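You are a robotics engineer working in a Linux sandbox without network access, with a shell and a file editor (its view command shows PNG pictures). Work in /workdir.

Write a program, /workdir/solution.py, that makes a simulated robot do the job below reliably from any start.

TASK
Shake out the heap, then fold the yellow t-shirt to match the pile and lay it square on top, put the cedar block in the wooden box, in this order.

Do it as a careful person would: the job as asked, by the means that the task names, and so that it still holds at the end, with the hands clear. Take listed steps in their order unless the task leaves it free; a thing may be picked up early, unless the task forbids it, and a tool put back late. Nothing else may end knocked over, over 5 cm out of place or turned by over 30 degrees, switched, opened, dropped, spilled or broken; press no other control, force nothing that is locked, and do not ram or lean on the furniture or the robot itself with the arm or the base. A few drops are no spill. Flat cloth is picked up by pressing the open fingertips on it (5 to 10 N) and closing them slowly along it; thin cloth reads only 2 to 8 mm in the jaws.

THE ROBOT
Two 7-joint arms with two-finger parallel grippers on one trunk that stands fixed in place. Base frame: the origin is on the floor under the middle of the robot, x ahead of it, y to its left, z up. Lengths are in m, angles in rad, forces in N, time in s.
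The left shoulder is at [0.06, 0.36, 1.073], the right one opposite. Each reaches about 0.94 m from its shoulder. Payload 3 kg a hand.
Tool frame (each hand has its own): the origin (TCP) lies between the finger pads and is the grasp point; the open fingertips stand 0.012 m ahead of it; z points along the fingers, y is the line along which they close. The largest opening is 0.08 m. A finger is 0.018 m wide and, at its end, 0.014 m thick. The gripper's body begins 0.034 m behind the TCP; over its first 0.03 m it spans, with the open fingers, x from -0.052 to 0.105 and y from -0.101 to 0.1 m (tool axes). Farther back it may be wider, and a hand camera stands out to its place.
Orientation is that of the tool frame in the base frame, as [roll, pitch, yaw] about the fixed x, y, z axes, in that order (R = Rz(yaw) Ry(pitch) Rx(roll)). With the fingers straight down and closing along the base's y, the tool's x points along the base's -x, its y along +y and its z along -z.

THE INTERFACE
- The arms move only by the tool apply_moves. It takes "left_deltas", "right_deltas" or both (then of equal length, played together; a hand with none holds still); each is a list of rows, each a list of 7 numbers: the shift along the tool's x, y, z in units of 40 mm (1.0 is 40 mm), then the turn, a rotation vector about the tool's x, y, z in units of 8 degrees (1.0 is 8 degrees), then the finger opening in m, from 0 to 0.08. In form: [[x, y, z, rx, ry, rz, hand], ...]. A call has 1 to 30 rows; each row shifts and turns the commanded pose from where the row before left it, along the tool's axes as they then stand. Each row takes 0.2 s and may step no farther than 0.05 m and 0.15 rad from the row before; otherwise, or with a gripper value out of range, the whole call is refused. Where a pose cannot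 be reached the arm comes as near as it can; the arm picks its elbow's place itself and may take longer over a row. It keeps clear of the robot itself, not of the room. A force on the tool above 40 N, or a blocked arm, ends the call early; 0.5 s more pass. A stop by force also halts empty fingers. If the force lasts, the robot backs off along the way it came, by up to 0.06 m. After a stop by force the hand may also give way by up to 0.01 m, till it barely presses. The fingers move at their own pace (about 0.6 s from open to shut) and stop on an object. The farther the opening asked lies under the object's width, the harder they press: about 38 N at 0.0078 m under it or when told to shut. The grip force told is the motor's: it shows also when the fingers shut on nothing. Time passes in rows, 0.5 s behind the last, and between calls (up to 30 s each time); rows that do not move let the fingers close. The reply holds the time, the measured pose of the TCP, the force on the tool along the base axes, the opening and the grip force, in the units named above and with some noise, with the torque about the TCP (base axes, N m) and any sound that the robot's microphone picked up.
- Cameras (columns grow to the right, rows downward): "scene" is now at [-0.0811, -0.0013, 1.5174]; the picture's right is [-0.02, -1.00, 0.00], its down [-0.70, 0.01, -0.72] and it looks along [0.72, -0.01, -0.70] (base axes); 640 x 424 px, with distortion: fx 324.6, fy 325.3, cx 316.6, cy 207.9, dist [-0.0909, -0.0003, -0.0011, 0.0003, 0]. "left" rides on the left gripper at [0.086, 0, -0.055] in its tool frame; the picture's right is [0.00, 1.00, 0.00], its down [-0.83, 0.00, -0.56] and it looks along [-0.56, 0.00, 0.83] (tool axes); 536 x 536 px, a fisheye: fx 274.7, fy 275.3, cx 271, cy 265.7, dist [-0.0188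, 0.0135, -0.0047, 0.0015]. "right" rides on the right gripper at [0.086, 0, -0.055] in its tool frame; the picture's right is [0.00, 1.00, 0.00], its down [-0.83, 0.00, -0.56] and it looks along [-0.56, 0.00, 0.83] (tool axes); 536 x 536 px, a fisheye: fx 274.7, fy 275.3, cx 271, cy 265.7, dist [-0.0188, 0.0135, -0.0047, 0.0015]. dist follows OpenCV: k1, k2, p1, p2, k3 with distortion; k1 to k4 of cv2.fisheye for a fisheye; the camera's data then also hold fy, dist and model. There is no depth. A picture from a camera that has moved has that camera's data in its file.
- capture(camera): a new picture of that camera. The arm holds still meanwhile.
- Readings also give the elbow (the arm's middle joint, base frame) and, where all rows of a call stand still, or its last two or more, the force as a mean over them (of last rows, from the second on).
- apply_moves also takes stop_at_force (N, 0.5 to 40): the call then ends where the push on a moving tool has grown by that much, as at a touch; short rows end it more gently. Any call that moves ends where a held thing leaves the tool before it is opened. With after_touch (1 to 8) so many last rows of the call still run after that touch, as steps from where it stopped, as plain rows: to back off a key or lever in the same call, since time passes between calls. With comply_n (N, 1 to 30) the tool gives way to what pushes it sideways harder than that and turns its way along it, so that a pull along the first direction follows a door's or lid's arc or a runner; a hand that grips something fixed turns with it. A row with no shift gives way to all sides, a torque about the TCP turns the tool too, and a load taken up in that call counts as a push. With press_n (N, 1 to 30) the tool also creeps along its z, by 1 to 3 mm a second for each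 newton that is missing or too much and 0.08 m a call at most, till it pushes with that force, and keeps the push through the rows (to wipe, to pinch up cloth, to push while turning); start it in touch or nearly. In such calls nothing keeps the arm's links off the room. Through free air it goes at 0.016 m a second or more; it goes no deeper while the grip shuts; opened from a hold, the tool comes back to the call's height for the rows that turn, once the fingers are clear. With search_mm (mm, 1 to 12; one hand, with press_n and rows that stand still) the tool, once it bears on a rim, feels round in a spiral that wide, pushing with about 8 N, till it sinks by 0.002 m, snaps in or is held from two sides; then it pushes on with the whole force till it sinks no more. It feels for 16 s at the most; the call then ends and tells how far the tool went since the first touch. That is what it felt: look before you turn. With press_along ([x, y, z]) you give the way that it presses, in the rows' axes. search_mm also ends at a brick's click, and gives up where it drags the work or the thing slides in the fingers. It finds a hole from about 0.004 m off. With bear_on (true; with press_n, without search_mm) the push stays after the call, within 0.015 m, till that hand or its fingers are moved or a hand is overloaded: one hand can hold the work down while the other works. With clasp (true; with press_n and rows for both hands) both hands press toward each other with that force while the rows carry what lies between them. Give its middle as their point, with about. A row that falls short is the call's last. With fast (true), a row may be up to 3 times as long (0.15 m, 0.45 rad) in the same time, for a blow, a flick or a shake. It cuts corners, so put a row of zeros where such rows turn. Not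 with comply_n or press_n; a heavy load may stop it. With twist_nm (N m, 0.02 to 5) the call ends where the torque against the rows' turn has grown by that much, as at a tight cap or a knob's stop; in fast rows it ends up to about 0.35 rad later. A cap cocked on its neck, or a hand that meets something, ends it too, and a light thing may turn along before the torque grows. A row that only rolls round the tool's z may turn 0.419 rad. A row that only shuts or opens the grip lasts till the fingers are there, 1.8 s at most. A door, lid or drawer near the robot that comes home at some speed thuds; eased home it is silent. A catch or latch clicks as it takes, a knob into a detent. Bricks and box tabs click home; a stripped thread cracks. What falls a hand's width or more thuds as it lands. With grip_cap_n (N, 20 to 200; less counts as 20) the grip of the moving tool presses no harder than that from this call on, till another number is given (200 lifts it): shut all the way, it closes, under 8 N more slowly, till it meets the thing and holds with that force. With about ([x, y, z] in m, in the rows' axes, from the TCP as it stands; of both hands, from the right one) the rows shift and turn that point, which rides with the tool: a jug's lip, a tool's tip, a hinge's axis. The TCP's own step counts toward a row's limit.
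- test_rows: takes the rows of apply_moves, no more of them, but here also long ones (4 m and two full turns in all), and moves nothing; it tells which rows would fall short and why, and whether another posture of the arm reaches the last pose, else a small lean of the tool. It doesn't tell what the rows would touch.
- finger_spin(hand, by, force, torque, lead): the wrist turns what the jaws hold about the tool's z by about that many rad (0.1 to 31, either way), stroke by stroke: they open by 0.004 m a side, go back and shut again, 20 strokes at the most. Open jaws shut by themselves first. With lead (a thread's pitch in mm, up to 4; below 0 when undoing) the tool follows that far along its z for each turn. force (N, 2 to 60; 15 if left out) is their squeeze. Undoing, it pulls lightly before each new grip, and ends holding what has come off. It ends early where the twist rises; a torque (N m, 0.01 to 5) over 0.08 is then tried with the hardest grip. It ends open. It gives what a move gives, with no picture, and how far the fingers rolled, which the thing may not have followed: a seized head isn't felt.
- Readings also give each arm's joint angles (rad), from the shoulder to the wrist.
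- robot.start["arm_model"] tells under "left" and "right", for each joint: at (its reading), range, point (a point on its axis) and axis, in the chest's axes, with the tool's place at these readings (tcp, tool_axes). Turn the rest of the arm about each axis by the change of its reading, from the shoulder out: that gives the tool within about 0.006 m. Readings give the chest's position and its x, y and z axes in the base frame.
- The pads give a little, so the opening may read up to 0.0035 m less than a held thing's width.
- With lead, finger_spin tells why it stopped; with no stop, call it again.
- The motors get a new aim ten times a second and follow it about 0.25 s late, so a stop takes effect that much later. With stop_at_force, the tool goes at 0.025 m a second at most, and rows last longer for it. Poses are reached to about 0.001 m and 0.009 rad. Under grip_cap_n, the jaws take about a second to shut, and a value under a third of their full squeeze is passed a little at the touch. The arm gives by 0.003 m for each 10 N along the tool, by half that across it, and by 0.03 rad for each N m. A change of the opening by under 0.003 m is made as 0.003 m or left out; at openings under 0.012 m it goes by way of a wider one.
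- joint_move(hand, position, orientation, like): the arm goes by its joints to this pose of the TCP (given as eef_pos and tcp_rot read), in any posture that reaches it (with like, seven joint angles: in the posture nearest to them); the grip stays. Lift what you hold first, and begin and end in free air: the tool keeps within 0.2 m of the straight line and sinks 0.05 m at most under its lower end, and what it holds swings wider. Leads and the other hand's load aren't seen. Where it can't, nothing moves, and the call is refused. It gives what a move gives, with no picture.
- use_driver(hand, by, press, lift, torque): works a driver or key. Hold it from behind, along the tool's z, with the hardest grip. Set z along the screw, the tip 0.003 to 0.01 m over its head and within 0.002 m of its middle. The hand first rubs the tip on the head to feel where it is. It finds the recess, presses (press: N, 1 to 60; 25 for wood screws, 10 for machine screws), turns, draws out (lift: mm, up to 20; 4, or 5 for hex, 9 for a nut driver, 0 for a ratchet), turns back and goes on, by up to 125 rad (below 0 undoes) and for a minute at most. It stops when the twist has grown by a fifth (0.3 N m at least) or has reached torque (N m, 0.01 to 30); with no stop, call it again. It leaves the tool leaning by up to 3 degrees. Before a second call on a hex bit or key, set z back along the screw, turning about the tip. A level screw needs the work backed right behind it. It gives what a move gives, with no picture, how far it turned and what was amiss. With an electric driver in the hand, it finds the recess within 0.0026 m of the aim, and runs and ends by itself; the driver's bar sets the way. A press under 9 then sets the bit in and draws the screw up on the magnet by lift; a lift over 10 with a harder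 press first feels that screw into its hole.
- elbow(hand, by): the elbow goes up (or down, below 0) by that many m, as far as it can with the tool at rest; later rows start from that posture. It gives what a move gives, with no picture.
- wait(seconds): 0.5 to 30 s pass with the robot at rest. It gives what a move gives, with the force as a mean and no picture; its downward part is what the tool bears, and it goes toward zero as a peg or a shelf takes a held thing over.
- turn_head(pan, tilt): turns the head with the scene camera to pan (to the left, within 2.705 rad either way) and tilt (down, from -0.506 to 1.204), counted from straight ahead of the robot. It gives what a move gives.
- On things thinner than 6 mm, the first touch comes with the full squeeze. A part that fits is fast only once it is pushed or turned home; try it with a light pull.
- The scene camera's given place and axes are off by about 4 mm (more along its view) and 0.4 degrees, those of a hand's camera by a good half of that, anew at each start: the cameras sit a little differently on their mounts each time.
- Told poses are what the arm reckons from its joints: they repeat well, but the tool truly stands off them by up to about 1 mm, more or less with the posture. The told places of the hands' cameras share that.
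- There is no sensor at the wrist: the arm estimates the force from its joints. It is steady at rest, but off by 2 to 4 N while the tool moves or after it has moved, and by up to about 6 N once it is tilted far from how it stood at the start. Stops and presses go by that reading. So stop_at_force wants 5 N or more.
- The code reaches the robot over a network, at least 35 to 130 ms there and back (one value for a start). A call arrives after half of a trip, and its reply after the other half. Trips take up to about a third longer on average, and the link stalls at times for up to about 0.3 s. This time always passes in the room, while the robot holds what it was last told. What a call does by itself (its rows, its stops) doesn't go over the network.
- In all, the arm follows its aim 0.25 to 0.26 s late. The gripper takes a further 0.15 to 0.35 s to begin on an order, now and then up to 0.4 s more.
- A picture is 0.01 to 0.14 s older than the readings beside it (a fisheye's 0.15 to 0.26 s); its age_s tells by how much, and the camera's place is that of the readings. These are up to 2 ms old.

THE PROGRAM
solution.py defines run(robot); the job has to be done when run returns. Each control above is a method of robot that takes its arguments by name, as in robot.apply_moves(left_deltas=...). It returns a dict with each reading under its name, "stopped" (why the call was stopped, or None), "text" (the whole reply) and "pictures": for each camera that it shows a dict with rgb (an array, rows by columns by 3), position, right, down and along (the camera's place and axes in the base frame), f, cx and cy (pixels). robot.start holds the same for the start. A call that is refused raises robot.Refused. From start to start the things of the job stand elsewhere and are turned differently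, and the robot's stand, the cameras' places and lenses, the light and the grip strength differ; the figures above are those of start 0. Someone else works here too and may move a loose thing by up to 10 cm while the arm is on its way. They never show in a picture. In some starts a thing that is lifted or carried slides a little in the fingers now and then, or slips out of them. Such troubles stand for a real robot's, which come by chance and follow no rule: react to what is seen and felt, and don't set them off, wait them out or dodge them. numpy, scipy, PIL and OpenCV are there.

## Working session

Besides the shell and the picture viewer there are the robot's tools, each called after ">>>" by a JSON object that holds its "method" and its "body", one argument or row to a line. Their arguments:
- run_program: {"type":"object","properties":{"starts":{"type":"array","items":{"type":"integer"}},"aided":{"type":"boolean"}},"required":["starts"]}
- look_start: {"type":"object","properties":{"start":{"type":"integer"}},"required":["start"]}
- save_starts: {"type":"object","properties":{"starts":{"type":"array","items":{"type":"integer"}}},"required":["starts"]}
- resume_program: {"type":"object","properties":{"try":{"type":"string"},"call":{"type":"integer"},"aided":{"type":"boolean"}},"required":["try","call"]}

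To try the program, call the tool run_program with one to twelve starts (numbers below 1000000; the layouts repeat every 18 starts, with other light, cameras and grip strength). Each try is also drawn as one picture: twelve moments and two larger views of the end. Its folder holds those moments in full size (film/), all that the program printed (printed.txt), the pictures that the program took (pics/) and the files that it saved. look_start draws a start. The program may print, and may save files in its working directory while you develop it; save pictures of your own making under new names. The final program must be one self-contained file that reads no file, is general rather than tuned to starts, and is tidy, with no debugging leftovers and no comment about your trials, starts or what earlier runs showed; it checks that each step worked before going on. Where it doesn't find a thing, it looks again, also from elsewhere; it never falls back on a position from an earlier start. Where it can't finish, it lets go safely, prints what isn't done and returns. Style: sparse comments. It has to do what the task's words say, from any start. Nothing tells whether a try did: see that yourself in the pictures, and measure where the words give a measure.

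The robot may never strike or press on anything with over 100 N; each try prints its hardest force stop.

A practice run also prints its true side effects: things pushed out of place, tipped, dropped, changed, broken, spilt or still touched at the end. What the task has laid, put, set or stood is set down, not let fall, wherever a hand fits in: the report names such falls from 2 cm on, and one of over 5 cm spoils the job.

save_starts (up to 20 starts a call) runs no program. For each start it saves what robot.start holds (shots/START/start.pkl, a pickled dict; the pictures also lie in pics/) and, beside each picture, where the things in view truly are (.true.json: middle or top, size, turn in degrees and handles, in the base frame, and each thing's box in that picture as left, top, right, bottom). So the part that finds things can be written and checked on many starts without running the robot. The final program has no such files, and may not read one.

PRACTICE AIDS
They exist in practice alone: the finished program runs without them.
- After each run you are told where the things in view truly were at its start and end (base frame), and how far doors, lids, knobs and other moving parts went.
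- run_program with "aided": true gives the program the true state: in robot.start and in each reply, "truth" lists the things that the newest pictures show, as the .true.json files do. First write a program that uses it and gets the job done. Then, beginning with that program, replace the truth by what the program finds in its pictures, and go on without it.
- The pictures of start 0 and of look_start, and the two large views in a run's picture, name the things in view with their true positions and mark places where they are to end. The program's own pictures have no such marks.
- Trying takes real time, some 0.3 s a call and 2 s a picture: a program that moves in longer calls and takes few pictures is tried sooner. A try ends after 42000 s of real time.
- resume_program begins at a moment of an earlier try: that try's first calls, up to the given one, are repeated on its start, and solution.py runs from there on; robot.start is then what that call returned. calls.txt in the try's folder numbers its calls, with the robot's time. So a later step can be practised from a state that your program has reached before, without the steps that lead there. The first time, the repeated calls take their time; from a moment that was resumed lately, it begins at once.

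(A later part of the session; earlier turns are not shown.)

View /workdir/pics/a.png

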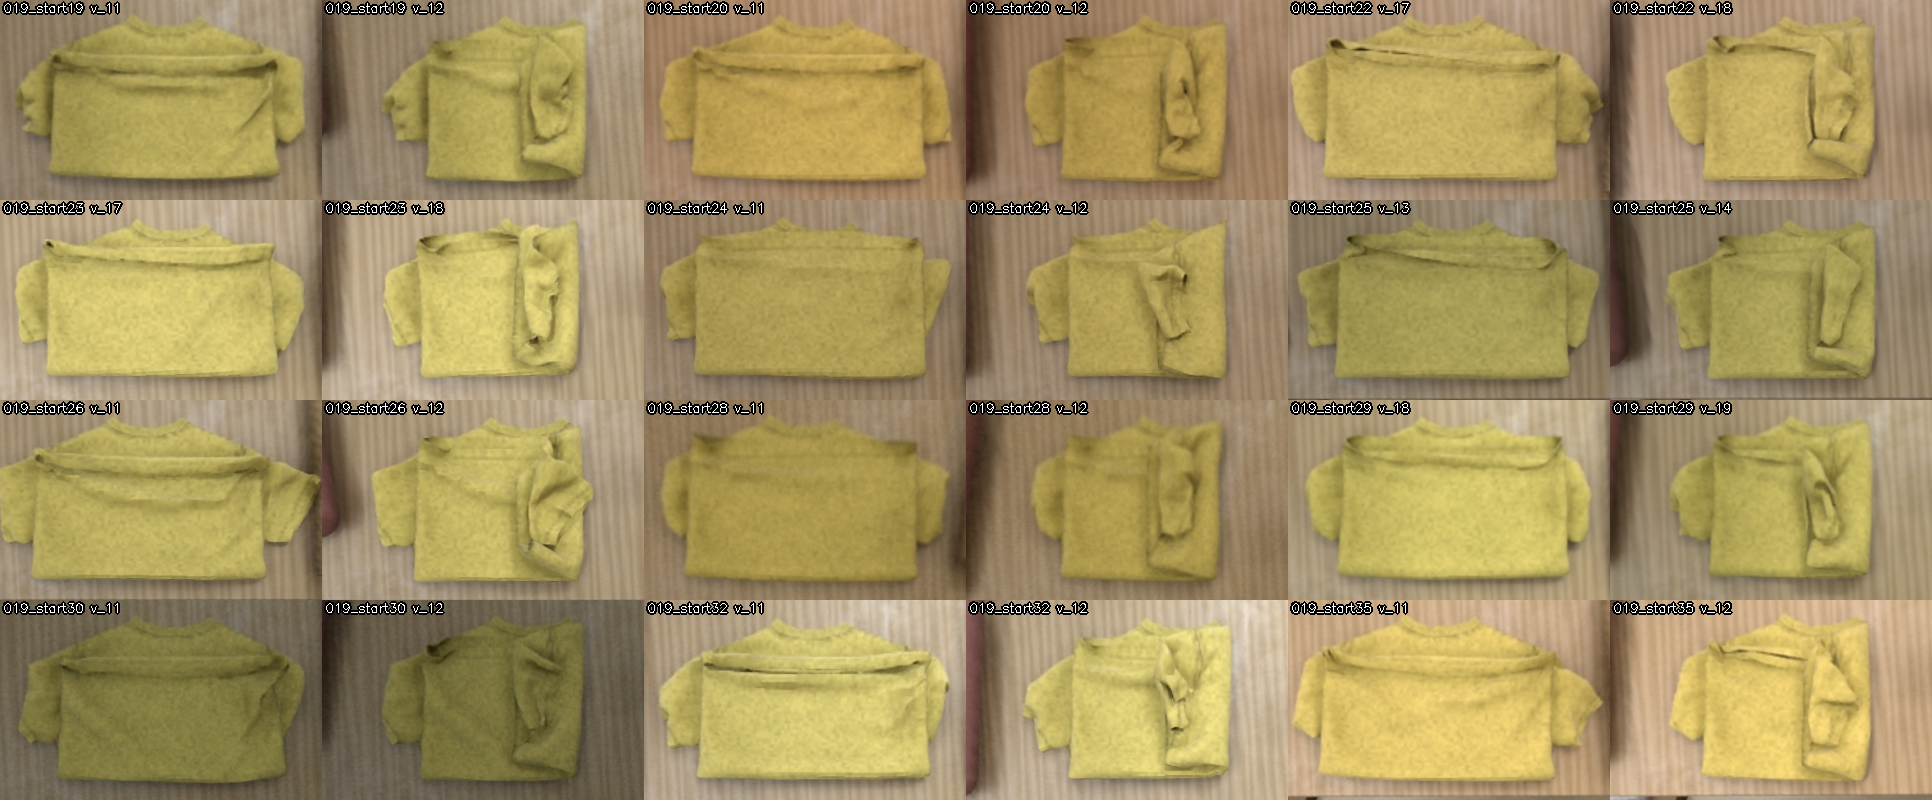

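View /workdir/pics/b.png

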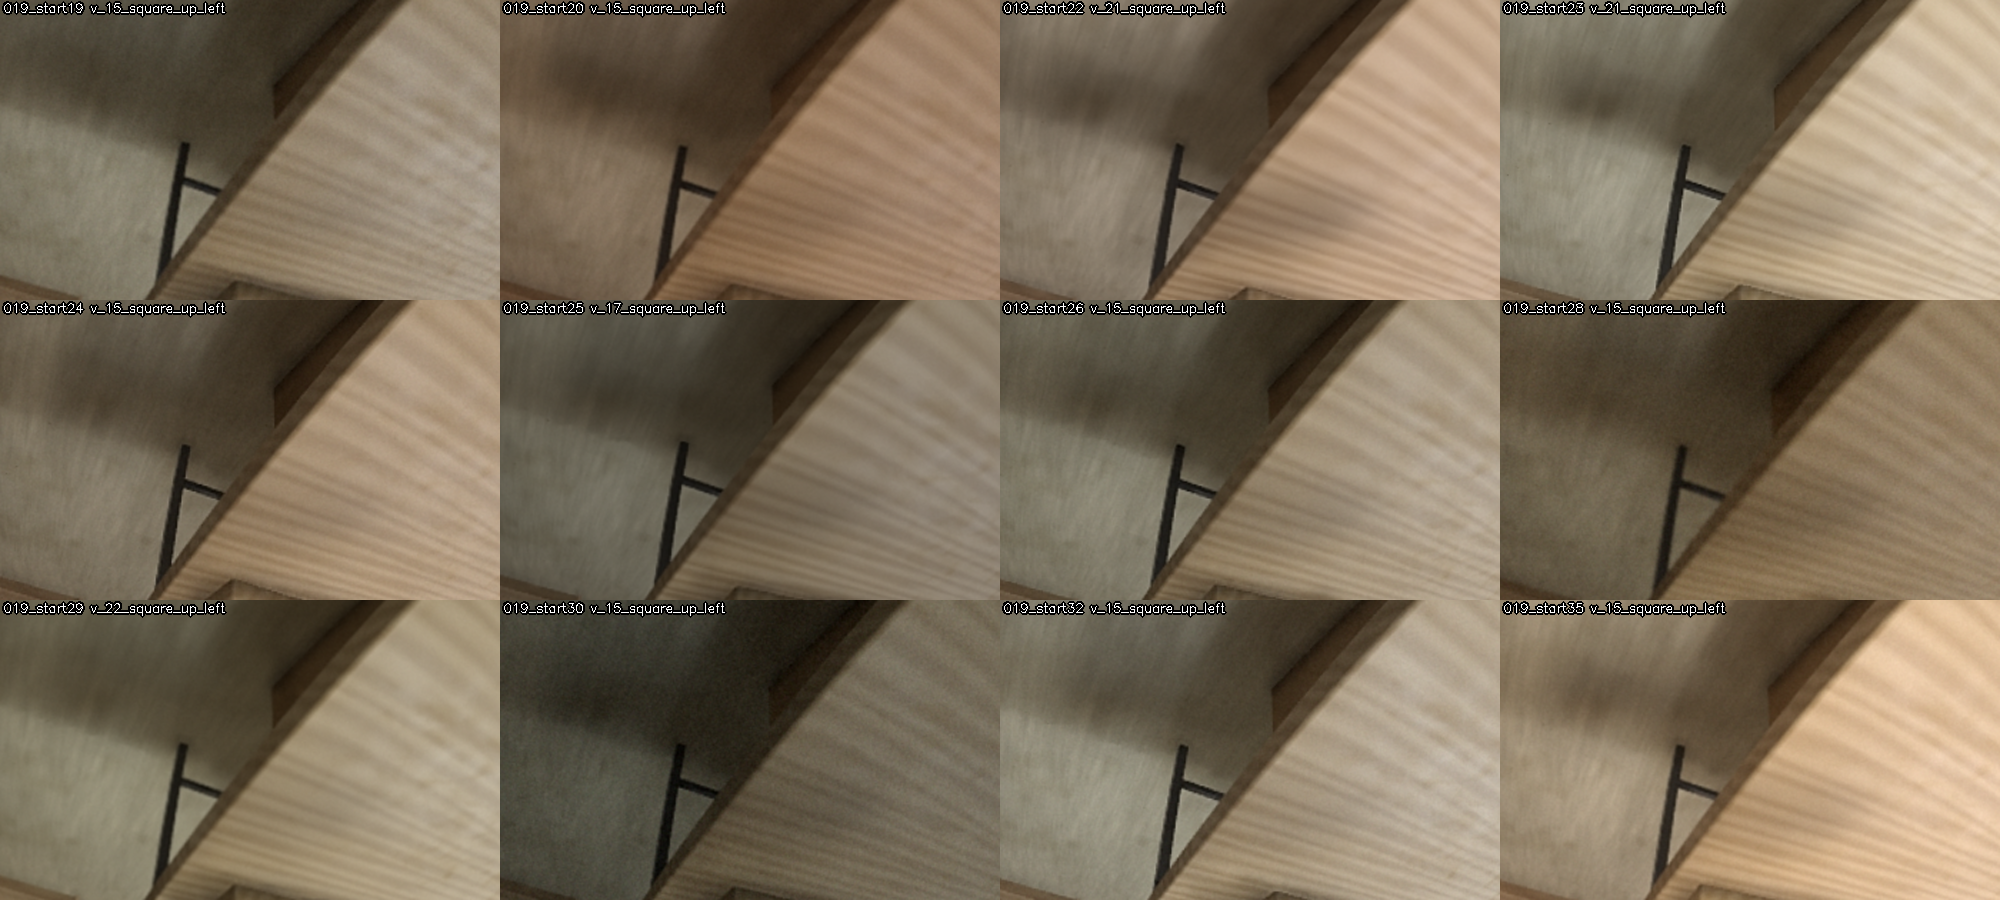

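```bash
cd /workdir; ls; wc -l dev/base.py dev/dbg.py dev/sight.py dev/job.py; cat dev/mk.sh; cat dev/base.py dev/dbg.py
```

```text
__pycache__
dev
pics
runs
shots
solution.py
start0
  202 dev/base.py
   33 dev/dbg.py
  218 dev/sight.py
  533 dev/job.py
  986 total
#!/bin/bash
cd /workdir; cat dev/base.py dev/dbg.py dev/sight.py dev/job.py "$@" > solution.py; python3 -m py_compile solution.py
from collections import namedtuple

import cv2
import numpy as np
from scipy import ndimage, optimize
from scipy.spatial.transform import Rotation

HANDS = ("left", "right")
SIDE = {"left": 1, "right": -1}
OTHER = {"left": "right", "right": "left"}
SHOULDER = {"left": np.array([0.06, 0.36, 1.073]), "right": np.array([0.06, -0.36, 1.073])}
DOWN = np.diag([-1.0, 1.0, -1.0])
UP = np.array([0.0, 0.0, 1.0])
UPRIGHT = np.zeros(2)


def vec(*a):
    return np.array(a, float)


def unit(v):
    return np.asarray(v, float) / max(np.linalg.norm(v), 1e-9)


def heading(v):
    return float(np.degrees(np.arctan2(v[1], v[0])))


def toward(degrees):
    return vec(np.cos(np.radians(degrees)), np.sin(np.radians(degrees)))


def wrap(degrees):
    return (degrees + 180.0) % 360.0 - 180.0


def tool(yaw, lean):
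    """Fingers down and turned by yaw, then tipped toward lean (x, y), by its length in degrees."""
    tip = Rotation.from_rotvec(np.radians(vec(lean[1], -lean[0], 0.0)))
    return (tip * Rotation.from_euler("z", yaw, degrees=True)).as_matrix() @ DOWN


def stretch(hand, point, lean):
    """Distance from the shoulder to the wrist."""
    z, d = tool(0.0, lean)[:, 2], point - SHOULDER[hand]
    return np.hypot(d @ z - 0.207, np.linalg.norm(d - (d @ z) * z) - 0.088)


def within_reach(hand, point, lean):
    """Tips the fingers outward as far as needed, and failing that draws the point in."""
    out = unit((point - SHOULDER[hand])[:2])
    options = [lean + out * extra for extra in np.arange(0.0, max(70.0 - lean @ out, 1.0), 0.5)]
    for option in options:
        if stretch(hand, point, option) <= 0.70:
            return point, option
    best = min(options, key=lambda option: stretch(hand, point, option))
    return point - vec(1, 0, 0) * 1.3 * max(stretch(hand, point, best) - 0.708, 0.0), best


def wrist_room(hand, point, yaw):
    """Degrees left to the nearer stop of the last joint."""
    turn = SIDE[hand] * (yaw - heading(point - SHOULDER[hand]))
    return min(turn + 208.0, 118.0 - turn)


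Pose = namedtuple("Pose", "at yaw lean jaw", defaults=(None,) * 4)


class View:
    """A picture with its camera."""

    def __init__(self, picture, wood=0.0):
        self.rgb = np.ascontiguousarray(picture["rgb"], np.uint8)
        log = np.log(cv2.GaussianBlur(self.rgb.astype(np.float32), (0, 0), 0.8) + 4.0)
        self.tint, self.wood = np.diff(log, axis=-1), wood
        self.pos = np.array(picture["position"], float)
        self.axes = np.array([picture[k] for k in ("right", "down", "along")], float)
        self.f = vec(picture["f"], picture.get("fy", picture["f"]))
        self.c = vec(picture["cx"], picture["cy"])
        self.dist = np.array(picture.get("dist", [0] * 5), float)
        self.fisheye = picture.get("model") == "fisheye"

    def project(self, points):
        q = (np.asarray(points, float) - self.pos) @ self.axes.T
        x, y, z, d = q[..., 0], q[..., 1], q[..., 2], self.dist
        if self.fisheye:
            r = np.hypot(x, y) + 1e-12
            t = np.arctan2(r, z)
            s = t * (1 + d[0] * t**2 + d[1] * t**4 + d[2] * t**6 + d[3] * t**8) / r
            u, v, seen = x * s, y * s, t < 1.25
        else:
            x, y = x / np.maximum(z, 1e-6), y / np.maximum(z, 1e-6)
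            r2 = np.minimum(x * x + y * y, 9.0)
            s = 1 + d[0] * r2 + d[1] * r2**2 + d[4] * r2**3
            u = x * s + 2 * d[2] * x * y + d[3] * (r2 + 2 * x * x)
            v = y * s + d[2] * (r2 + 2 * y * y) + 2 * d[3] * x * y
            seen = r2 < 2.6
        return np.where(seen[..., None], np.stack([u, v], -1) * self.f + self.c, -1e4)

    def sees(self, points):
        px = self.project(points)
        inside = ((px >= 1) & (px <= vec(*self.rgb.shape[1::-1]) - 2)).all(-1)
        if self.fisheye:
            u, v = np.moveaxis((px - self.c) / self.f, -1, 0)
            inside &= (np.hypot(u, v) < 1.05) & (v < 0.22)
        return inside

    def sample(self, points, image=None):
        px = self.project(points).astype(np.float32)
        return cv2.remap(self.rgb if image is None else image, px[..., 0], px[..., 1], cv2.INTER_LINEAR)


class Arms:
    """Moves in the base frame on top of the robot's row interface."""

    def __init__(self, robot):
        self.robot = robot
        self.state = dict(robot.start)
        self.aim = {h: self.measured(h, 0.08 if self.width(h) > 0.07 else 0.0) for h in HANDS}

    def pos(self, hand):
        return np.array(self.state[hand + "_eef_pos"], float)

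    def axes(self, hand):
        return Rotation.from_euler("xyz", self.state[hand + "_tcp_rot"]).as_matrix()

    def width(self, hand):
        return self.state[hand + "_gripper_width"]

    def force(self, hand):
        return np.array(self.state[hand + "_wrist_force"], float)

    def measured(self, hand, jaw):
        axes = self.axes(hand)
        lean = unit(axes[:2, 2]) * np.degrees(np.arccos(np.clip(-axes[2, 2], -1, 1)))
        middle = heading(self.pos(hand) - SHOULDER[hand]) - 45.0 * SIDE[hand]
        yaw = heading((tool(0.0, lean) @ DOWN).T @ -axes[:, 0])
        return Pose(self.pos(hand), middle + wrap(yaw - middle), lean, jaw)

    def call(self, name, **args):
        self.state = {**self.state, **getattr(self.robot, name)(**args)}
        return self.state

    def plan(self, legs, step, turn):
        hands = [h for h in HANDS if any(h in leg for leg in legs)]
        now = {h: self.aim[h]._replace(at=self.pos(h)) for h in hands}
        path = []
        for leg in legs:
            goal = {h: Pose(*(a if b is None else b for a, b in zip(now[h], leg.get(h, Pose())))) for h in hands}
            count = max([leg.get("rows", 1)] + [np.linalg.norm(goal[h].at - now[h].at) / leg.get("step", step) for h in hands]
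                        + [np.hypot(goal[h].yaw - now[h].yaw, np.linalg.norm(goal[h].lean - now[h].lean)) / turn for h in hands])
            count = int(np.ceil(count - 1e-6))
            for k in range(1, count + 1):
                path.append({h: Pose(*(a + (b - a) * k / count for a, b in zip(now[h][:3], goal[h][:3])), goal[h].jaw)
                             for h in hands})
            now = goal
        return path

    def rows(self, path, longest, widest):
        """Rows for each hand, and for each row the index of the pose that it heads for."""
        now = {h: (self.pos(h), self.axes(h)) for h in path[0]}
        rows, index = {h: [] for h in now}, []
        for i, poses in enumerate(path):
            moves = {}
            for h, pose in poses.items():
                at, lean = within_reach(h, pose.at, pose.lean)
                moves[h] = at - now[h][0], Rotation.from_matrix(now[h][1].T @ tool(pose.yaw, lean)).as_rotvec()
            parts = int(np.ceil(max(max(np.linalg.norm(s) / longest, np.linalg.norm(t) / widest) for s, t in moves.values())))
            parts = max(parts, 1)
            for _ in range(parts):
                index.append(i)
                for h, (shift, turn) in moves.items():
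                    at, axes = now[h]
                    row = (*(axes.T @ shift / parts / 0.04), *(np.degrees(turn) / parts / 8), poses[h].jaw)
                    rows[h].append([float(v) for v in row])
                    now[h] = at + shift / parts, axes @ Rotation.from_rotvec(turn / parts).as_matrix()
        return rows, index

    def go(self, *legs, step=0.045, **options):
        """Straight legs, each {hand: Pose}, where None keeps a value. Returns why the move stopped, if it did."""
        scale = 3 if options.get("fast") else 1
        path = self.plan(legs, step, 7.5 * scale)
        for _ in range(8):
            rows, index = self.rows(path, 0.0495 * scale, 0.148 * scale)
            count = int(np.ceil(len(index) / np.ceil(len(index) / 30)))
            last = index[count - 1]
            self.call("apply_moves", **{h + "_deltas": r[:count] for h, r in rows.items()}, **options)
            if self.state["stopped"]:
                self.aim.update({h: self.measured(h, pose.jaw) for h, pose in path[last].items()})
                return self.state["stopped"]
            off = [max(np.linalg.norm(within_reach(h, p.at, p.lean)[0] - self.pos(h)) for h, p in poses.items())
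                   for poses in path[:last + 1]]
            if off[last] > 0.02 and "press_n" not in options:
                last = int(np.argmin(off))
            elif count < len(index) and index[count] == last:
                last -= 1
            if last >= 0:
                self.aim.update(path[last])
            path = path[last + 1:]
            if not path:
                return None
        return "out of reach"


import time, builtins, json, os
T0 = time.time()
np.set_printoptions(precision=3, suppress=True, linewidth=200)


def print(*a, **k):
    with open("log.txt", "a") as f:
        builtins.print(*a, file=f)


def say(arms, tag=""):
    s = arms.state
    print(tag, "real=%.0f" % (time.time() - T0), "t=%.1f" % s["time_s"], *["%s p=%s w=%.4f F=%s e=%.2f" % (h[0], np.round(arms.pos(h), 3).tolist(), arms.width(h), np.round(arms.force(h), 1).tolist(), s[h + "_elbow"][2]) for h in HANDS], "stop=", s["stopped"], flush=True)


def truth(arms, name="yellow t-shirt"):
    for t in arms.state.get("truth", {}).get("things", []) if isinstance(arms.state.get("truth"), dict) else arms.state.get("truth", []):
        if t["name"] == name and "centre" in t:
            return t


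def keep(arms, c):
    import inspect
    arms.shots = getattr(arms, "shots", 0) + 1
    names = [f.function for f in inspect.stack()[2:5]]
    tag = "v_%02d_%s_%s" % (arms.shots, next(n for n in names if n not in ("overlook", "<dictcomp>", "<listcomp>")), c)
    p = arms.state["pictures"][c]
    cv2.imwrite(tag + ".png", np.asarray(p["rgb"])[:, :, ::-1])
    json.dump({**{k: (np.asarray(x).tolist() if k != "model" else x) for k, x in p.items() if k != "rgb"}, "wood": np.asarray(arms.wood.get(c, 0.0)).tolist()}, open(tag + ".json", "w"))
    t = truth(arms)
    print("  #", tag, "t=%.1f" % arms.state["time_s"], {k: t[k] for k in t if k != "name"} if t else "", flush=True)
```

```bash
cd /workdir; cat dev/job.py
```

```text
class Failed(Exception):
    pass


class Missed(Failed):
    """A pinch that caught nothing."""


class Backward(Failed):
    """The shirt came to lie the wrong way up."""


def pair(x, y, z, half, yaw=None, lean=None, jaw=None):
    """Mirrored poses for both hands."""
    return {h: Pose(vec(x, y + SIDE[h] * half, z), None if yaw is None else -SIDE[h] * yaw, lean, jaw) for h in HANDS}


class Job(Arms):
    def __init__(self, robot):
        super().__init__(robot)
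        self.wood, self.view = {}, None

    # Moving and looking

    def move(self, *legs, **options):
        stopped = self.go(*legs, **options)
        if stopped:
            raise Failed(stopped)

    def travel(self, *legs):
        self.move(*legs, step=0.09, fast=True)

    def touch(self, hand, z):
        """Goes down until the tool meets something, or to z."""
        return self.go({hand: Pose(raised(self.pos(hand)[:2], z))}, step=0.02, stop_at_force=5)

    def look(self, camera):
        view = View(self.call("capture", camera=camera)["pictures"][camera], self.wood.get(camera, 0.0))
        keep(self, camera)  #D
        return view

    def holds(self, hand):
        return self.aim[hand].jaw == 0.0 and self.width(hand) > 0.0017

    def check_holds(self, *hands):
        if not all(map(self.holds, hands)):
            raise Failed("the cloth is not in the fingers")

    def pinch(self, grips, level, press=7):
        self.travel({h: g._replace(at=raised(g.at, level + 0.09)) for h, g in grips.items()})
        self.move({h: Pose(raised(g.at, level + 0.04)) for h, g in grips.items()},
                  {**{h: Pose(raised(g.at, level + 0.019)) for h, g in grips.items()}, "step": 0.012})
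        self.gather(list(grips), press)

    def gather(self, hands, press=7):
        self.move({**{h: Pose() for h in hands}, "rows": 3}, {h: Pose(jaw=0.0) for h in hands}, press_n=press)
        say(self, "pinched")  #D
        if not all(map(self.holds, hands)):
            raise Missed("the pinch caught no cloth")

    def persist(self, step):
        """Repeats a step, with its looking, while its pinch misses."""
        for _ in range(2):
            try:
                return step()
            except Missed:
                self.release(*HANDS, jaw=0.05)
        return step()

    def release(self, *hands, jaw=0.03):
        self.move({**{h: Pose(jaw=jaw) for h in hands}, "rows": 3})

    def shake(self, *hands, swing=0.09):
        high = {h: Pose(self.pos(h)) for h in hands}
        low = {h: Pose(self.pos(h) - swing * UP) for h in hands}
        self.move(*[low, low, high, high] * 2, {**high, "rows": 3}, step=0.14, fast=True)
        self.check_holds(*hands)

    def parked(self, hand):
        return Pose(vec(self.edge - 0.02, self.lane + SIDE[hand] * 0.33, self.table + 0.34), 0.0, UPRIGHT, 0.08)

    def above(self, xy, height=0.32):
        return Pose(raised(xy, self.table + height), 0.0, UPRIGHT, 0.08)

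    def stand_clear(self, poses):
        """Up and away from the cloth first, then to the poses."""
        rise = {h: Pose(raised(self.pos(h)[:2], max(self.pos(h)[2], self.table + 0.14))) for h in poses}
        self.travel(rise, poses, {h: Pose() for h in poses})

    def overlook(self):
        self.stand_clear({"left": self.above(vec(self.edge + 0.11, self.lane)),
                          "right": self.above(vec(self.edge + 0.11, min(self.pile.middle[1], self.lane - 0.33)))})
        return self.look("left")

    def outline(self, view, height=0.006):
        plan = Plan(view, (self.edge, self.edge + 0.5), (self.lane - 0.35, self.lane + 0.35), self.table + height)
        points = plan.xy[plan.mask(shirt)]
        if len(points) < 2000:
            raise Failed("the shirt does not lie between basket and box")
        return points

    # The table

    def survey(self):
        self.call("turn_head", pan=0.0, tilt=0.65)
        for ahead, aside in ((0.0, 0.0), (0.08, -0.14), (0.0, 0.16), (-0.08, -0.2)):
            self.travel(pair(0.62 + ahead, aside - 0.04, 1.12, 0.26, 0.0, UPRIGHT, 0.08), {h: Pose() for h in HANDS})
            views = {camera: self.look(camera) for camera in ("scene", "left", "right")}
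            eyes = views["left"], views["right"]
            ys = (aside - 0.25, aside + 0.25)
            self.table = table_height(eyes, (0.55, 0.95), ys)
            self.edge = np.mean([table_edge(view, self.table, ys) for view in eyes])
            for camera, view in views.items():
                plan = Plan(view, (self.edge + 0.02, self.edge + 0.3), (-0.5, 0.4), self.table, 0.005)
                self.wood[camera] = view.wood = np.median(plan.tint[plan.seen], 0) + view.wood
            xs = (self.edge, self.edge + 0.55)
            self.pile = find_patch(eyes[1], green, xs, (-0.8, 0.3), self.table + 0.04, (0.02, 0.1))
            if self.pile:
                self.rise = pile_top(eyes, self.pile, self.table) - self.table
                self.find_pile(eyes[1])
                plan = Plan(eyes[0], xs, (self.pile.middle[1], 0.9), self.table)
                basket = plan.xy[plan.mask(pink)]
                wall = max(self.box.point(ahead, self.box.size[1] / 2)[1] for ahead in (-0.1, 0.1))
                self.basket = basket[:, 1].min() - 0.02 if len(basket) > 500 else wall + 0.6
                self.lane = wall + 0.232 + 0.3 * max(self.basket - wall - 0.49, 0.0)
                print("survey", *np.round([self.table, self.edge, self.rise, wall, self.lane, self.basket], 3))  #D
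                self.view = eyes[0]
                return
        raise Failed("the pile was not found")

    def find_pile(self, view):
        pile = find_patch(view, green, *around(self.pile.middle, 0.3), self.table + self.rise - 0.006, (0.02, 0.1))
        if pile:
            self.pile, self.box = pile, find_box(view, pile, self.table + 0.04)
        print("pile", pile and (pile.middle, pile.angle, pile.size))  #D
        return pile

    # From the heap to a hold by both sleeves

    def cuff_in(self, view):
        plan = Plan(view, (self.edge, self.edge + 0.5), (self.lane - 0.6, self.lane + 0.5), self.table + 0.003)
        mask = plan.mask(shirt)
        found = find_cuff(plan, mask) if plan.area(mask) > 0.005 else None
        print("cuff", found)  #D
        return found

    def cuff_grip(self, hand, point, inward):
        """The turn from closing square to the cuff that suits the wrist and keeps the hand off the basket."""
        def cost(option):
            yaw, turn = option
            body = np.array([(x, y) for x in (-0.105, 0.052) for y in (-0.1, 0.1)]) @ frame(yaw)
            over = max(point[1] + body[:, 1].max() + 0.004 - self.basket, 0.0)
            return abs(turn + 20) + 5000 * over + 50 * max(8 - wrist_room(hand, raised(point, self.table), yaw), 0.0)

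        turns = np.arange(-180.0, 180.0, 3.0)
        return min(((inward - 90 + turn + k, turn) for turn in turns for k in (-360, 0, 360)), key=cost)

    def pinch_cuff(self, hand, point, yaw):
        in_box = (abs(self.box.local(point)) < self.box.size / 2 + 0.04).all()
        level = self.table + self.rise * in_box
        self.move({hand: Pose(raised(point, level + 0.07), yaw)}, {hand: Pose(raised(point, level + 0.032)), "step": 0.02})
        self.touch(hand, level + 0.002)
        say(self, "touched")  #D
        self.gather([hand])

    def pick_up(self, divide):
        """Pinches the shirt by a cuff, with the left hand if that lies left of divide.

        Returns the hand and the yaw at which the other sleeve will hang toward the robot."""
        view, target = self.view, None
        self.view = None
        for aside in (0.0, 0.0, -0.25, 0.0, 0.15, 0.0, 0.0):
            found = view and self.cuff_in(view)
            if not found:
                self.stand_clear({"left": self.above(vec(self.edge + 0.1, max(self.lane + aside, -0.1)), 0.42), "right": self.parked("right")})
                view, target = self.look("left"), None
                continue
            score, middle, inward = found
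            point = middle + 0.026 * toward(inward)
            if target is not None and np.linalg.norm(point - target) < 0.025:
                yaw, turn = self.cuff_grip(hand, point, inward)
                self.pinch_cuff(hand, point, yaw)
                if score > 0.75 and abs(self.pos(hand)[2] - 0.017 - self.table) < 0.012:
                    self.table = self.pos(hand)[2] - 0.017
                return hand, turn - 90.0 + 30.0 * SIDE[hand]
            hand, target = "left" if point[1] > divide else "right", point
            yaw, _ = self.cuff_grip(hand, point, inward)
            self.stand_clear({hand: Pose(raised(point, self.table + 0.15), yaw, UPRIGHT, 0.05), OTHER[hand]: self.parked(OTHER[hand])})
            view = self.look(hand)
        raise Failed("no cuff of the yellow shirt was found")

    def change_hands(self, hand):
        """Lays the held cuff on the table, where the other hand pinches it."""
        self.lay_down()
        point, other = self.pos(hand)[:2], OTHER[hand]
        self.stand_clear({hand: self.parked(hand)})
        self.travel({other: Pose(raised(point, self.table + 0.15), -90.0 * SIDE[other], UPRIGHT, 0.06)})
        self.pinch_cuff(other, point, None)
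        return other, -90.0 * SIDE[other]

    def hang(self, holder, yaw, shake):
        """Holds the shirt up. Returns where the other hand can take its low tip, and whether the print shows."""
        taker, s = OTHER[holder], SIDE[holder]
        top = vec(self.edge + 0.08, self.lane + 0.02 * s, self.table + 0.6)
        yaw = max((wrap(yaw) + k for k in (-360, 0, 360)), key=lambda option: wrist_room(holder, top, option))
        yaw += s * max(-wrist_room(holder, top, yaw) + 8, 0.0) * np.sign(-45 - s * (yaw - heading(top - SHOULDER[holder])))
        watch = Pose(top + vec(-0.07, -0.27 * s, -0.27), 75.0 * s, 60 * toward(75.0 * s), 0.08)
        if shake:
            self.travel({holder: Pose(raised(self.pos(holder)[:2], max(self.pos(holder)[2], self.table + 0.3)))},
                        {holder: Pose(top, yaw, UPRIGHT), taker: watch})
            self.shake(holder)
        else:
            self.move({holder: Pose(top, yaw)})
        self.call("wait", seconds=0.5)
        views = self.look("scene"), self.look(taker)
        body = hanging_body(views, self.pos(holder), self.table + 0.04)
        if len(body) < 100:
            raise Failed("the shirt is not seen hanging")
        front = curtain(views[0], top)[2] + curtain(views[1], top, 0.0)[2]
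        print("hang yaw %.0f print %.4f" % (yaw, front))  #D
        return hanging_tip(body, toward(-150.0 * s)), front > 0.0016

    def take_tip(self, taker, tip):
        yaw = -75.0 * SIDE[taker]
        way = raised(toward(yaw), 0.0)
        tip = tip - vec(0.006, 0.0, 0.0)
        self.move({taker: Pose(tip - 0.12 * way, yaw, 60 * toward(yaw), 0.064)}, {taker: Pose(tip + 0.015 * way), "step": 0.035})
        self.move({taker: Pose(jaw=0.0)})
        say(self, "took tip")  #D
        return self.holds(taker)

    def drop_hold(self, hand):
        """One hand lets go, while the other goes on holding the shirt."""
        self.release(hand, jaw=0.08)
        self.travel({hand: Pose(self.pos(hand) + vec(-0.05, 0.12 * SIDE[hand], 0.0))})

    def stretch_out(self, holder, span):
        """Spreads the shirt between the hands and shakes it. Returns its depth if it hangs by both sleeves."""
        x, z = self.edge + 0.05, self.table + 0.46
        slant = pair(x, self.lane, z, 0.35 * span, 85.0, UPRIGHT)
        self.move({h: pose._replace(at=pose.at + 0.27 * span * SIDE[holder] * SIDE[h] * UP) for h, pose in slant.items()},
                  pair(x, self.lane, z, 0.49 * span, 90.0))
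        self.shake(*HANDS, swing=0.07)
        depth, width, front = curtain(self.look("scene"), vec(x, self.lane, z))
        print("curtain %.3f %.3f %.4f" % (depth, width, front))  #D
        return depth if 0.24 < depth < 0.38 and width > 0.283 else None

    def open_out(self, holder, yaw):
        """Takes the low tip with the free hand until that is the other sleeve. Returns half the span and the depth."""
        tries = 0
        for _ in range(8):
            taker = OTHER[holder]
            tip, facing = self.hang(holder, yaw, True)
            if not facing:
                yaw += 95.0 * SIDE[holder]
                tip, _ = self.hang(holder, yaw, False)
            span = np.linalg.norm(tip - self.pos(holder))
            print("tip", tip, "span %.3f" % span)  #D
            if not self.take_tip(taker, tip):
                self.drop_hold(taker)
                continue
            depth = self.stretch_out(holder, span)
            if depth:
                return 0.49 * span, depth
            tries += 1
            if tries < 4 and 0.385 < span < 0.46:
                self.drop_hold(taker)
            else:
                self.drop_hold(holder)
                holder, yaw, tries = taker, -75.0 * SIDE[taker], 0
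        raise Failed("the shirt did not hang open")

    # Folding

    def lay_hem(self, half, depth):
        """Draws the shirt over the table's edge, so that its hem lies flat."""
        x, y, z = self.edge, self.lane, self.table
        more = depth - 0.285
        self.move(pair(x - 0.08, y, z + 0.42 + more, half), pair(x - 0.08, y, z + 0.26 + more, half), pair(x + 0.08, y, z + 0.24 + more, half),
                  pair(x + 0.235 + more, y, z + 0.14, half), pair(x + 0.265 + more, y, z + 0.085, 0.14))
        self.release(*HANDS, jaw=0.05)

    def pinch_hem(self):
        points = self.outline(self.overlook(), 0.003)
        points = points[points[:, 0] < points[:, 0].min() + 0.1]
        corners = {h: points[np.argmax(points @ vec(-1, SIDE[h]))] for h in HANDS}
        hem = corners["left"] - corners["right"]
        print("hem", corners, np.linalg.norm(hem))  #D
        if not 0.275 < np.linalg.norm(hem) < 0.35:
            raise Failed("the hem does not lie straight")
        axes = frame(heading(hem) - 90)
        self.pinch({h: Pose(corners[h] + vec(0.014, -0.019 * SIDE[h]) @ axes, -90.0 * SIDE[h], UPRIGHT, 0.045) for h in HANDS}, self.table)

    def fold_in_half(self):
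        """Lays the shirt out flat on its front, collar away, then lays the hem on the shoulders."""
        y, z = self.lane, self.table
        half = np.linalg.norm(self.pos("left") - self.pos("right")) / 2 + 0.003
        line = self.pile.middle[0] - np.tan(np.radians(self.pile.angle)) * (y - self.pile.middle[1])
        x = np.clip(line - 0.105, self.edge + 0.04, max(self.edge + 0.04, 0.66))
        far = min(x + 0.37, 0.93)
        self.move(pair(self.edge + 0.08, y, z + 0.27, half), pair(self.edge + 0.1, y, z + 0.48, half), step=0.07, fast=True)
        self.check_holds(*HANDS)
        depth, width, front = curtain(self.look("scene"), vec(self.edge + 0.1, y, z + 0.48))
        print("hh %.3f %.3f %.4f" % (depth, width, front))  #D
        self.move(pair(far - 0.02, y, z + 0.47, half), step=0.07, fast=True)
        self.move(pair(far, y, z + 0.45, half), pair(far - 0.43, y, z + 0.035, half), pair(x - 0.185, y, z + 0.035, half))
        self.check_holds(*HANDS)
        self.look("scene")  #D
        self.move(pair(x - 0.145, y, z + 0.09, half), pair(x - 0.045, y, z + 0.165, half), pair(x + 0.025, y, z + 0.155, half),
                  pair(x + 0.148, y, z + 0.03, half), step=0.04)
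        self.check_holds(*HANDS)
        self.release(*HANDS, jaw=0.035)
        self.move({h: Pose(self.pos(h) + vec(0.012, 0.0, 0.015)) for h in HANDS},
                  {h: Pose(self.pos(h) + vec(0.02, 0.0, 0.06)) for h in HANDS}, step=0.025)
        if front < 0.0005:
            raise Backward("the shirt lies on its back")

    def body(self):
        """The shirt folded in half: its outline, the x of its near edge and the y of its left side."""
        points = self.outline(self.overlook())
        near, far = np.percentile(points[:, 0], [0.5, 99.5])
        right, left = np.percentile(points[points[:, 0] < near + 0.035, 1], [1, 99])
        print("body near %.3f len %.3f width %.3f left %.3f out %.3f %.3f" % (near, far - near, left - right, left, points[:, 1].min() - left, points[:, 1].max() - left))  #D
        if not (0.19 < far - near < 0.255 and 0.19 < left - right < 0.36):
            raise Failed("the shirt did not fold cleanly")
        return points, near, right, left

    def fold_side(self, x, side, middle):
        """Turns the right side over like a page."""
        self.travel({"left": self.parked("left"), "right": Pose(vec(x, side, self.table + 0.2), 0.0)})
        self.pinch({"right": Pose(vec(x, side + 0.005), 0.0, UPRIGHT, 0.05)}, self.table + 0.003, 8)
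        start, end = self.pos("right")[1], middle - 0.012
        arc = ((0.055, 0.045, 3), (0.22, 0.072, 11), (0.46, 0.08, 20), (0.74, 0.068, 30), (1.0, 0.045, 33))
        self.move(*[{"right": Pose(vec(x, start + k * (end - start), self.table + z), lean=lean * toward(-90))} for k, z, lean in arc], step=0.033)
        self.check_holds("right")
        self.release("right")
        self.move({"right": Pose(self.pos("right") + vec(0.0, 0.02, 0.035))})

    def pinch_fold(self):
        """Folds the right side in and pinches the middle of that fold. Returns its distance from the near edge."""
        points, near, right, left = self.body()
        for _ in range(2):
            if left - right > 0.28:
                self.fold_side(near + 0.09, right, left - 0.161)
                points, near, right, left = self.body()
        if left - right > 0.28:
            raise Failed("the side did not fold")
        if not self.find_pile(self.look("right")):
            raise Failed("the pile is not in view")
        x = near + 0.108
        fold = np.percentile(points[abs(points[:, 0] - x) < 0.03, 1], 1)
        print("fold %.3f" % (left - 0.161 - fold))  #D
        self.travel({"left": self.parked("left"), "right": Pose(vec(x, fold - 0.03, self.table + 0.2))})
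        self.pinch({"right": Pose(vec(x, fold + 0.012), 0.0, 14 * toward(90), 0.048)}, self.table + 0.006, 9)
        return x - near

    def turn_onto_pile(self, along):
        """Draws the shirt across the pile by its folded side and turns it back over its trailing side."""
        pile, top, start = self.pile, self.table + self.rise, self.pos("right")
        ahead = along - pile.size[0] / 2 + 0.004

        def over(left, height, lean):
            return {"right": Pose(raised(pile.point(ahead, left), top + height), pile.angle, lean * pile.axes[1])}

        self.move({"right": Pose(start + 0.05 * UP)}, over(pile.local(start[:2])[1] - 0.06, 0.07, 14), over(0.0, 0.1, 14), over(-0.2, 0.12, 14))
        self.check_holds("right")
        self.move(over(-0.163, 0.148, 8), over(-0.108, 0.16, 0), over(-0.033, 0.14, -10), over(0.027, 0.095, -22), over(0.072, 0.035, -38), step=0.035)
        self.check_holds("right")
        self.release("right", jaw=0.035)
        self.move({"right": Pose(self.pos("right") + raised(0.04 * pile.axes[1], 0.04))})

    def on_pile(self):
        """The shirt's rectangle, and how far its near, right, far and left edges stand out from those of the pile."""
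        self.stand_clear({"right": self.above(self.pile.middle + vec(-0.02, 0.0), 0.36)})
        patch = find_patch(self.look("right"), shirt, *around(self.pile.middle, 0.35), self.table + self.rise + 0.012, (0.01, 0.2))
        if not patch:
            raise Failed("the shirt is not on the pile")
        low, high = np.percentile(self.pile.local(patch.points), [1.5, 98.5], axis=0) / 0.97
        edges = np.concatenate([-low, high]) - np.tile(self.pile.size, 2) / 2 - vec(0.0, 0.003, 0.008, 0.003)
        print("placed", edges, patch.size, patch.angle - self.pile.angle)  #D
        return patch, edges

    def square_up(self):
        """Slides the shirt under two fingertips until it lies square on the pile."""
        top = self.table + self.rise
        patch, edges = self.on_pile()
        self.stand_clear({"left": Pose(vec(self.edge - 0.02, self.pile.middle[1] + 0.26, self.table + 0.13), -60.0, 25 * toward(-60), 0.08), "right": self.parked("right")._replace(at=vec(0.6, self.pile.middle[1] - 0.15, 1.1))})  #D
        self.look("left")  #D
        self.stand_clear({"left": self.parked("left")})  #D
        for _ in range(2):
            shift, turn = (edges[:2] - edges[2:]) / 2, self.pile.angle - patch.angle
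            if (abs(shift).max() < 0.011 and abs(turn) < 7) or abs(edges[:2] + edges[2:]).max() > 0.035:
                break
            self.move({"right": Pose(raised(patch.middle, top + 0.08), patch.angle, UPRIGHT, 0.08)}, step=0.07, fast=True)
            self.move({"right": Pose(raised(patch.middle, top + 0.04))}, step=0.02)
            self.touch("right", top + 0.01)
            say(self, "pressed")  #D
            self.move({"right": Pose(self.pos("right") + raised(shift @ self.pile.axes, 0.0), self.pile.angle)}, step=0.01)
            self.move({"right": Pose(self.pos("right") + 0.05 * UP)}, step=0.025)
            patch, edges = self.on_pile()
        if abs(edges).max() > 0.025 or abs(edges[:2] + edges[2:]).max() > 0.035:
            raise Failed("the shirt does not match the pile")

    def lay_down(self):
        """Lays whatever cloth is held on the free part of the table and opens the fingers."""
        held = [h for h in HANDS if self.holds(h)]
        free = [h for h in HANDS if h not in held]
        if free:
            self.go({**{h: Pose(jaw=0.06) for h in free}, "rows": 3})
            self.go({h: Pose(self.pos(h) + 0.06 * UP) for h in free}, {h: self.parked(h) for h in free})
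        if held:
            half = 0.135 * (len(held) == 2)
            yaw = None if len(held) == 1 else 90.0
            legs = [pair(self.edge + x, self.lane, self.table + z, half, yaw, UPRIGHT) for x, z in ((0.1, 0.5), (0.26, 0.36), (0.07, 0.035))]
            self.go({h: Pose(self.pos(h) + 0.06 * UP) for h in held}, *[{h: leg[h] for h in held} for leg in legs])
            self.go({**{h: Pose(jaw=0.05) for h in held}, "rows": 3})

    def fold_shirt(self):
        """Begins again from the shirt as it lies whenever a step fails."""
        divide, backward = -0.08, False
        for attempt in range(4):
            try:
                hand, yaw = self.persist(lambda: self.pick_up(divide))
                if backward:
                    backward = False
                    hand, yaw = self.change_hands(hand)
                self.lay_hem(*self.open_out(hand, yaw))
                self.persist(self.pinch_hem)
                self.fold_in_half()
                self.turn_onto_pile(self.persist(self.pinch_fold))
                return self.square_up()
            except (Failed, self.robot.Refused) as error:
                print("Folding:", error)
                backward, divide = isinstance(error, Backward), self.lane
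                self.lay_down()
        raise Failed("the yellow t-shirt is not folded on the pile")

    # The block

    def block_in(self, view, xs, ys):
        block = find_patch(view, cedar, (max(xs[0], self.edge + 0.005), xs[1]), ys, self.table + 0.02, (0.001, 0.005), 1.4)
        print("block", block and (block.middle, block.angle, block.size))  #D
        return block

    def find_block(self):
        """Finds the block and looks at it from straight above. Returns it with the yaw that closes on its ends."""
        for ahead, aside in ((0.08, -0.15), (0.0, -0.25), (0.16, -0.05), (0.05, 0.2)):
            self.stand_clear({"right": self.above(vec(self.edge + ahead, self.box.middle[1] + aside), 0.36)})
            block = self.block_in(self.look("right"), (self.edge, self.edge + 0.5), (self.box.middle[1] - 0.55, self.box.middle[1] + 0.45))
            for _ in range(3):
                if not block:
                    break
                yaw = block.angle - 90.0 * (block.size[0] > block.size[1]) * (1 if block.angle > 20 else -1)
                if self.in_box(block) or np.linalg.norm(self.pos("right")[:2] - 0.07 * toward(yaw) - block.middle) < 0.02:
                    return block, yaw
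                self.stand_clear({"right": self.above(block.middle + 0.07 * toward(yaw), 0.15)._replace(yaw=yaw)})
                block = self.block_in(self.look("right"), *around(block.middle, 0.17))
        raise Failed("the cedar block was not found")

    def in_box(self, block):
        return (abs(self.box.local(block.middle)) < self.box.size / 2 - 0.008).all()

    def grip_block(self, point, yaw, lean, width):
        """Comes down round the block, a little aside if a finger lands on it."""
        self.move({"right": Pose(raised(point, self.table + 0.075), yaw, lean, 0.08)}, step=0.07, fast=True)
        for aside in (0.0, 0.005, -0.005):
            self.move({"right": Pose(raised(point + aside * toward(yaw + 90), self.table + 0.042))}, step=0.02)
            if not self.touch("right", self.table + 0.019) or self.pos("right")[2] < self.table + 0.024:
                self.move({"right": Pose(jaw=0.0)})
                say(self, "block grip")  #D
                if abs(self.width("right") - width) < 0.01:
                    return
                self.release("right", jaw=0.08)
                break
            say(self, "finger on block")  #D
            self.move({"right": Pose(self.pos("right") + 0.012 * UP)})
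        raise Failed("the block was missed")

    def set_block_down(self, point, yaw, lean, lift):
        held, height = self.width("right"), self.pos("right")[2] + lift
        self.move({"right": Pose(raised(self.pos("right")[:2], height))}, {"right": Pose(raised(point, height), yaw, lean)},
                  {"right": Pose(raised(point, self.table + 0.036)), "step": 0.02}, step=0.035)
        if self.width("right") < held - 0.01:
            raise Failed("the block slipped out")

    def let_block_go(self):
        if self.aim["right"].jaw == 0.0 and self.width("right") > 0.015:
            self.touch("right", self.table + 0.012)
            say(self, "block down")  #D
        self.go({"right": Pose(jaw=0.08), "rows": 3})
        self.go({"right": Pose(self.pos("right") + 0.08 * UP)}, step=0.03)

    def move_block(self, block, yaw):
        """Takes the block to the strip beside the pile, held by its ends, so that the hand stays off the shirts.

        One that lies too near the box for that is first set farther off."""
        box = self.box
        fingers = block.middle + np.array([(x, y) for x in (-0.012, 0.012) for y in (-0.068, 0.068)]) @ frame(yaw)
        if (abs(box.local(fingers)) < box.size / 2 + 0.006).all(1).any():
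            across = min((yaw - 90, yaw + 90), key=lambda option: toward(option) @ (block.middle - box.middle))
            self.grip_block(block.middle, across, UPRIGHT, block.size.min() - 0.003)
            self.set_block_down(box.point(-0.05, -box.size[1] / 2 - 0.095), 90.0, UPRIGHT, 0.016)
        else:
            self.grip_block(block.middle, yaw, 10 * toward(yaw), block.size.max())
            self.set_block_down(box.point(-0.02, -box.size[1] / 2 + 0.028), box.angle + 90, 10 * box.axes[1], 0.05)

    def stow_block(self):
        for _ in range(7):
            block, yaw = self.find_block()
            if self.in_box(block):
                return
            try:
                self.move_block(block, yaw)
            except (Failed, self.robot.Refused) as error:
                print("Moving the block:", error)
            self.let_block_go()
        raise Failed("the cedar block is not in the box")


def run(robot):
    job = Job(robot)
    steps = {"finding the things": job.survey, "folding the yellow t-shirt onto the pile": job.fold_shirt,
             "putting the cedar block in the box": job.stow_block}
    for done, step in enumerate(steps.values()):
        try:
            step()
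        except (Failed, robot.Refused) as error:
            print("Stopped: %s. Not done: %s." % (error, "; ".join(list(steps)[done:])))
            break
    job.go({h: Pose(raised(job.pos(h)[:2], max(job.pos(h)[2], 1.05)), jaw=0.08) for h in HANDS})
    say(job, "end")  #D
```

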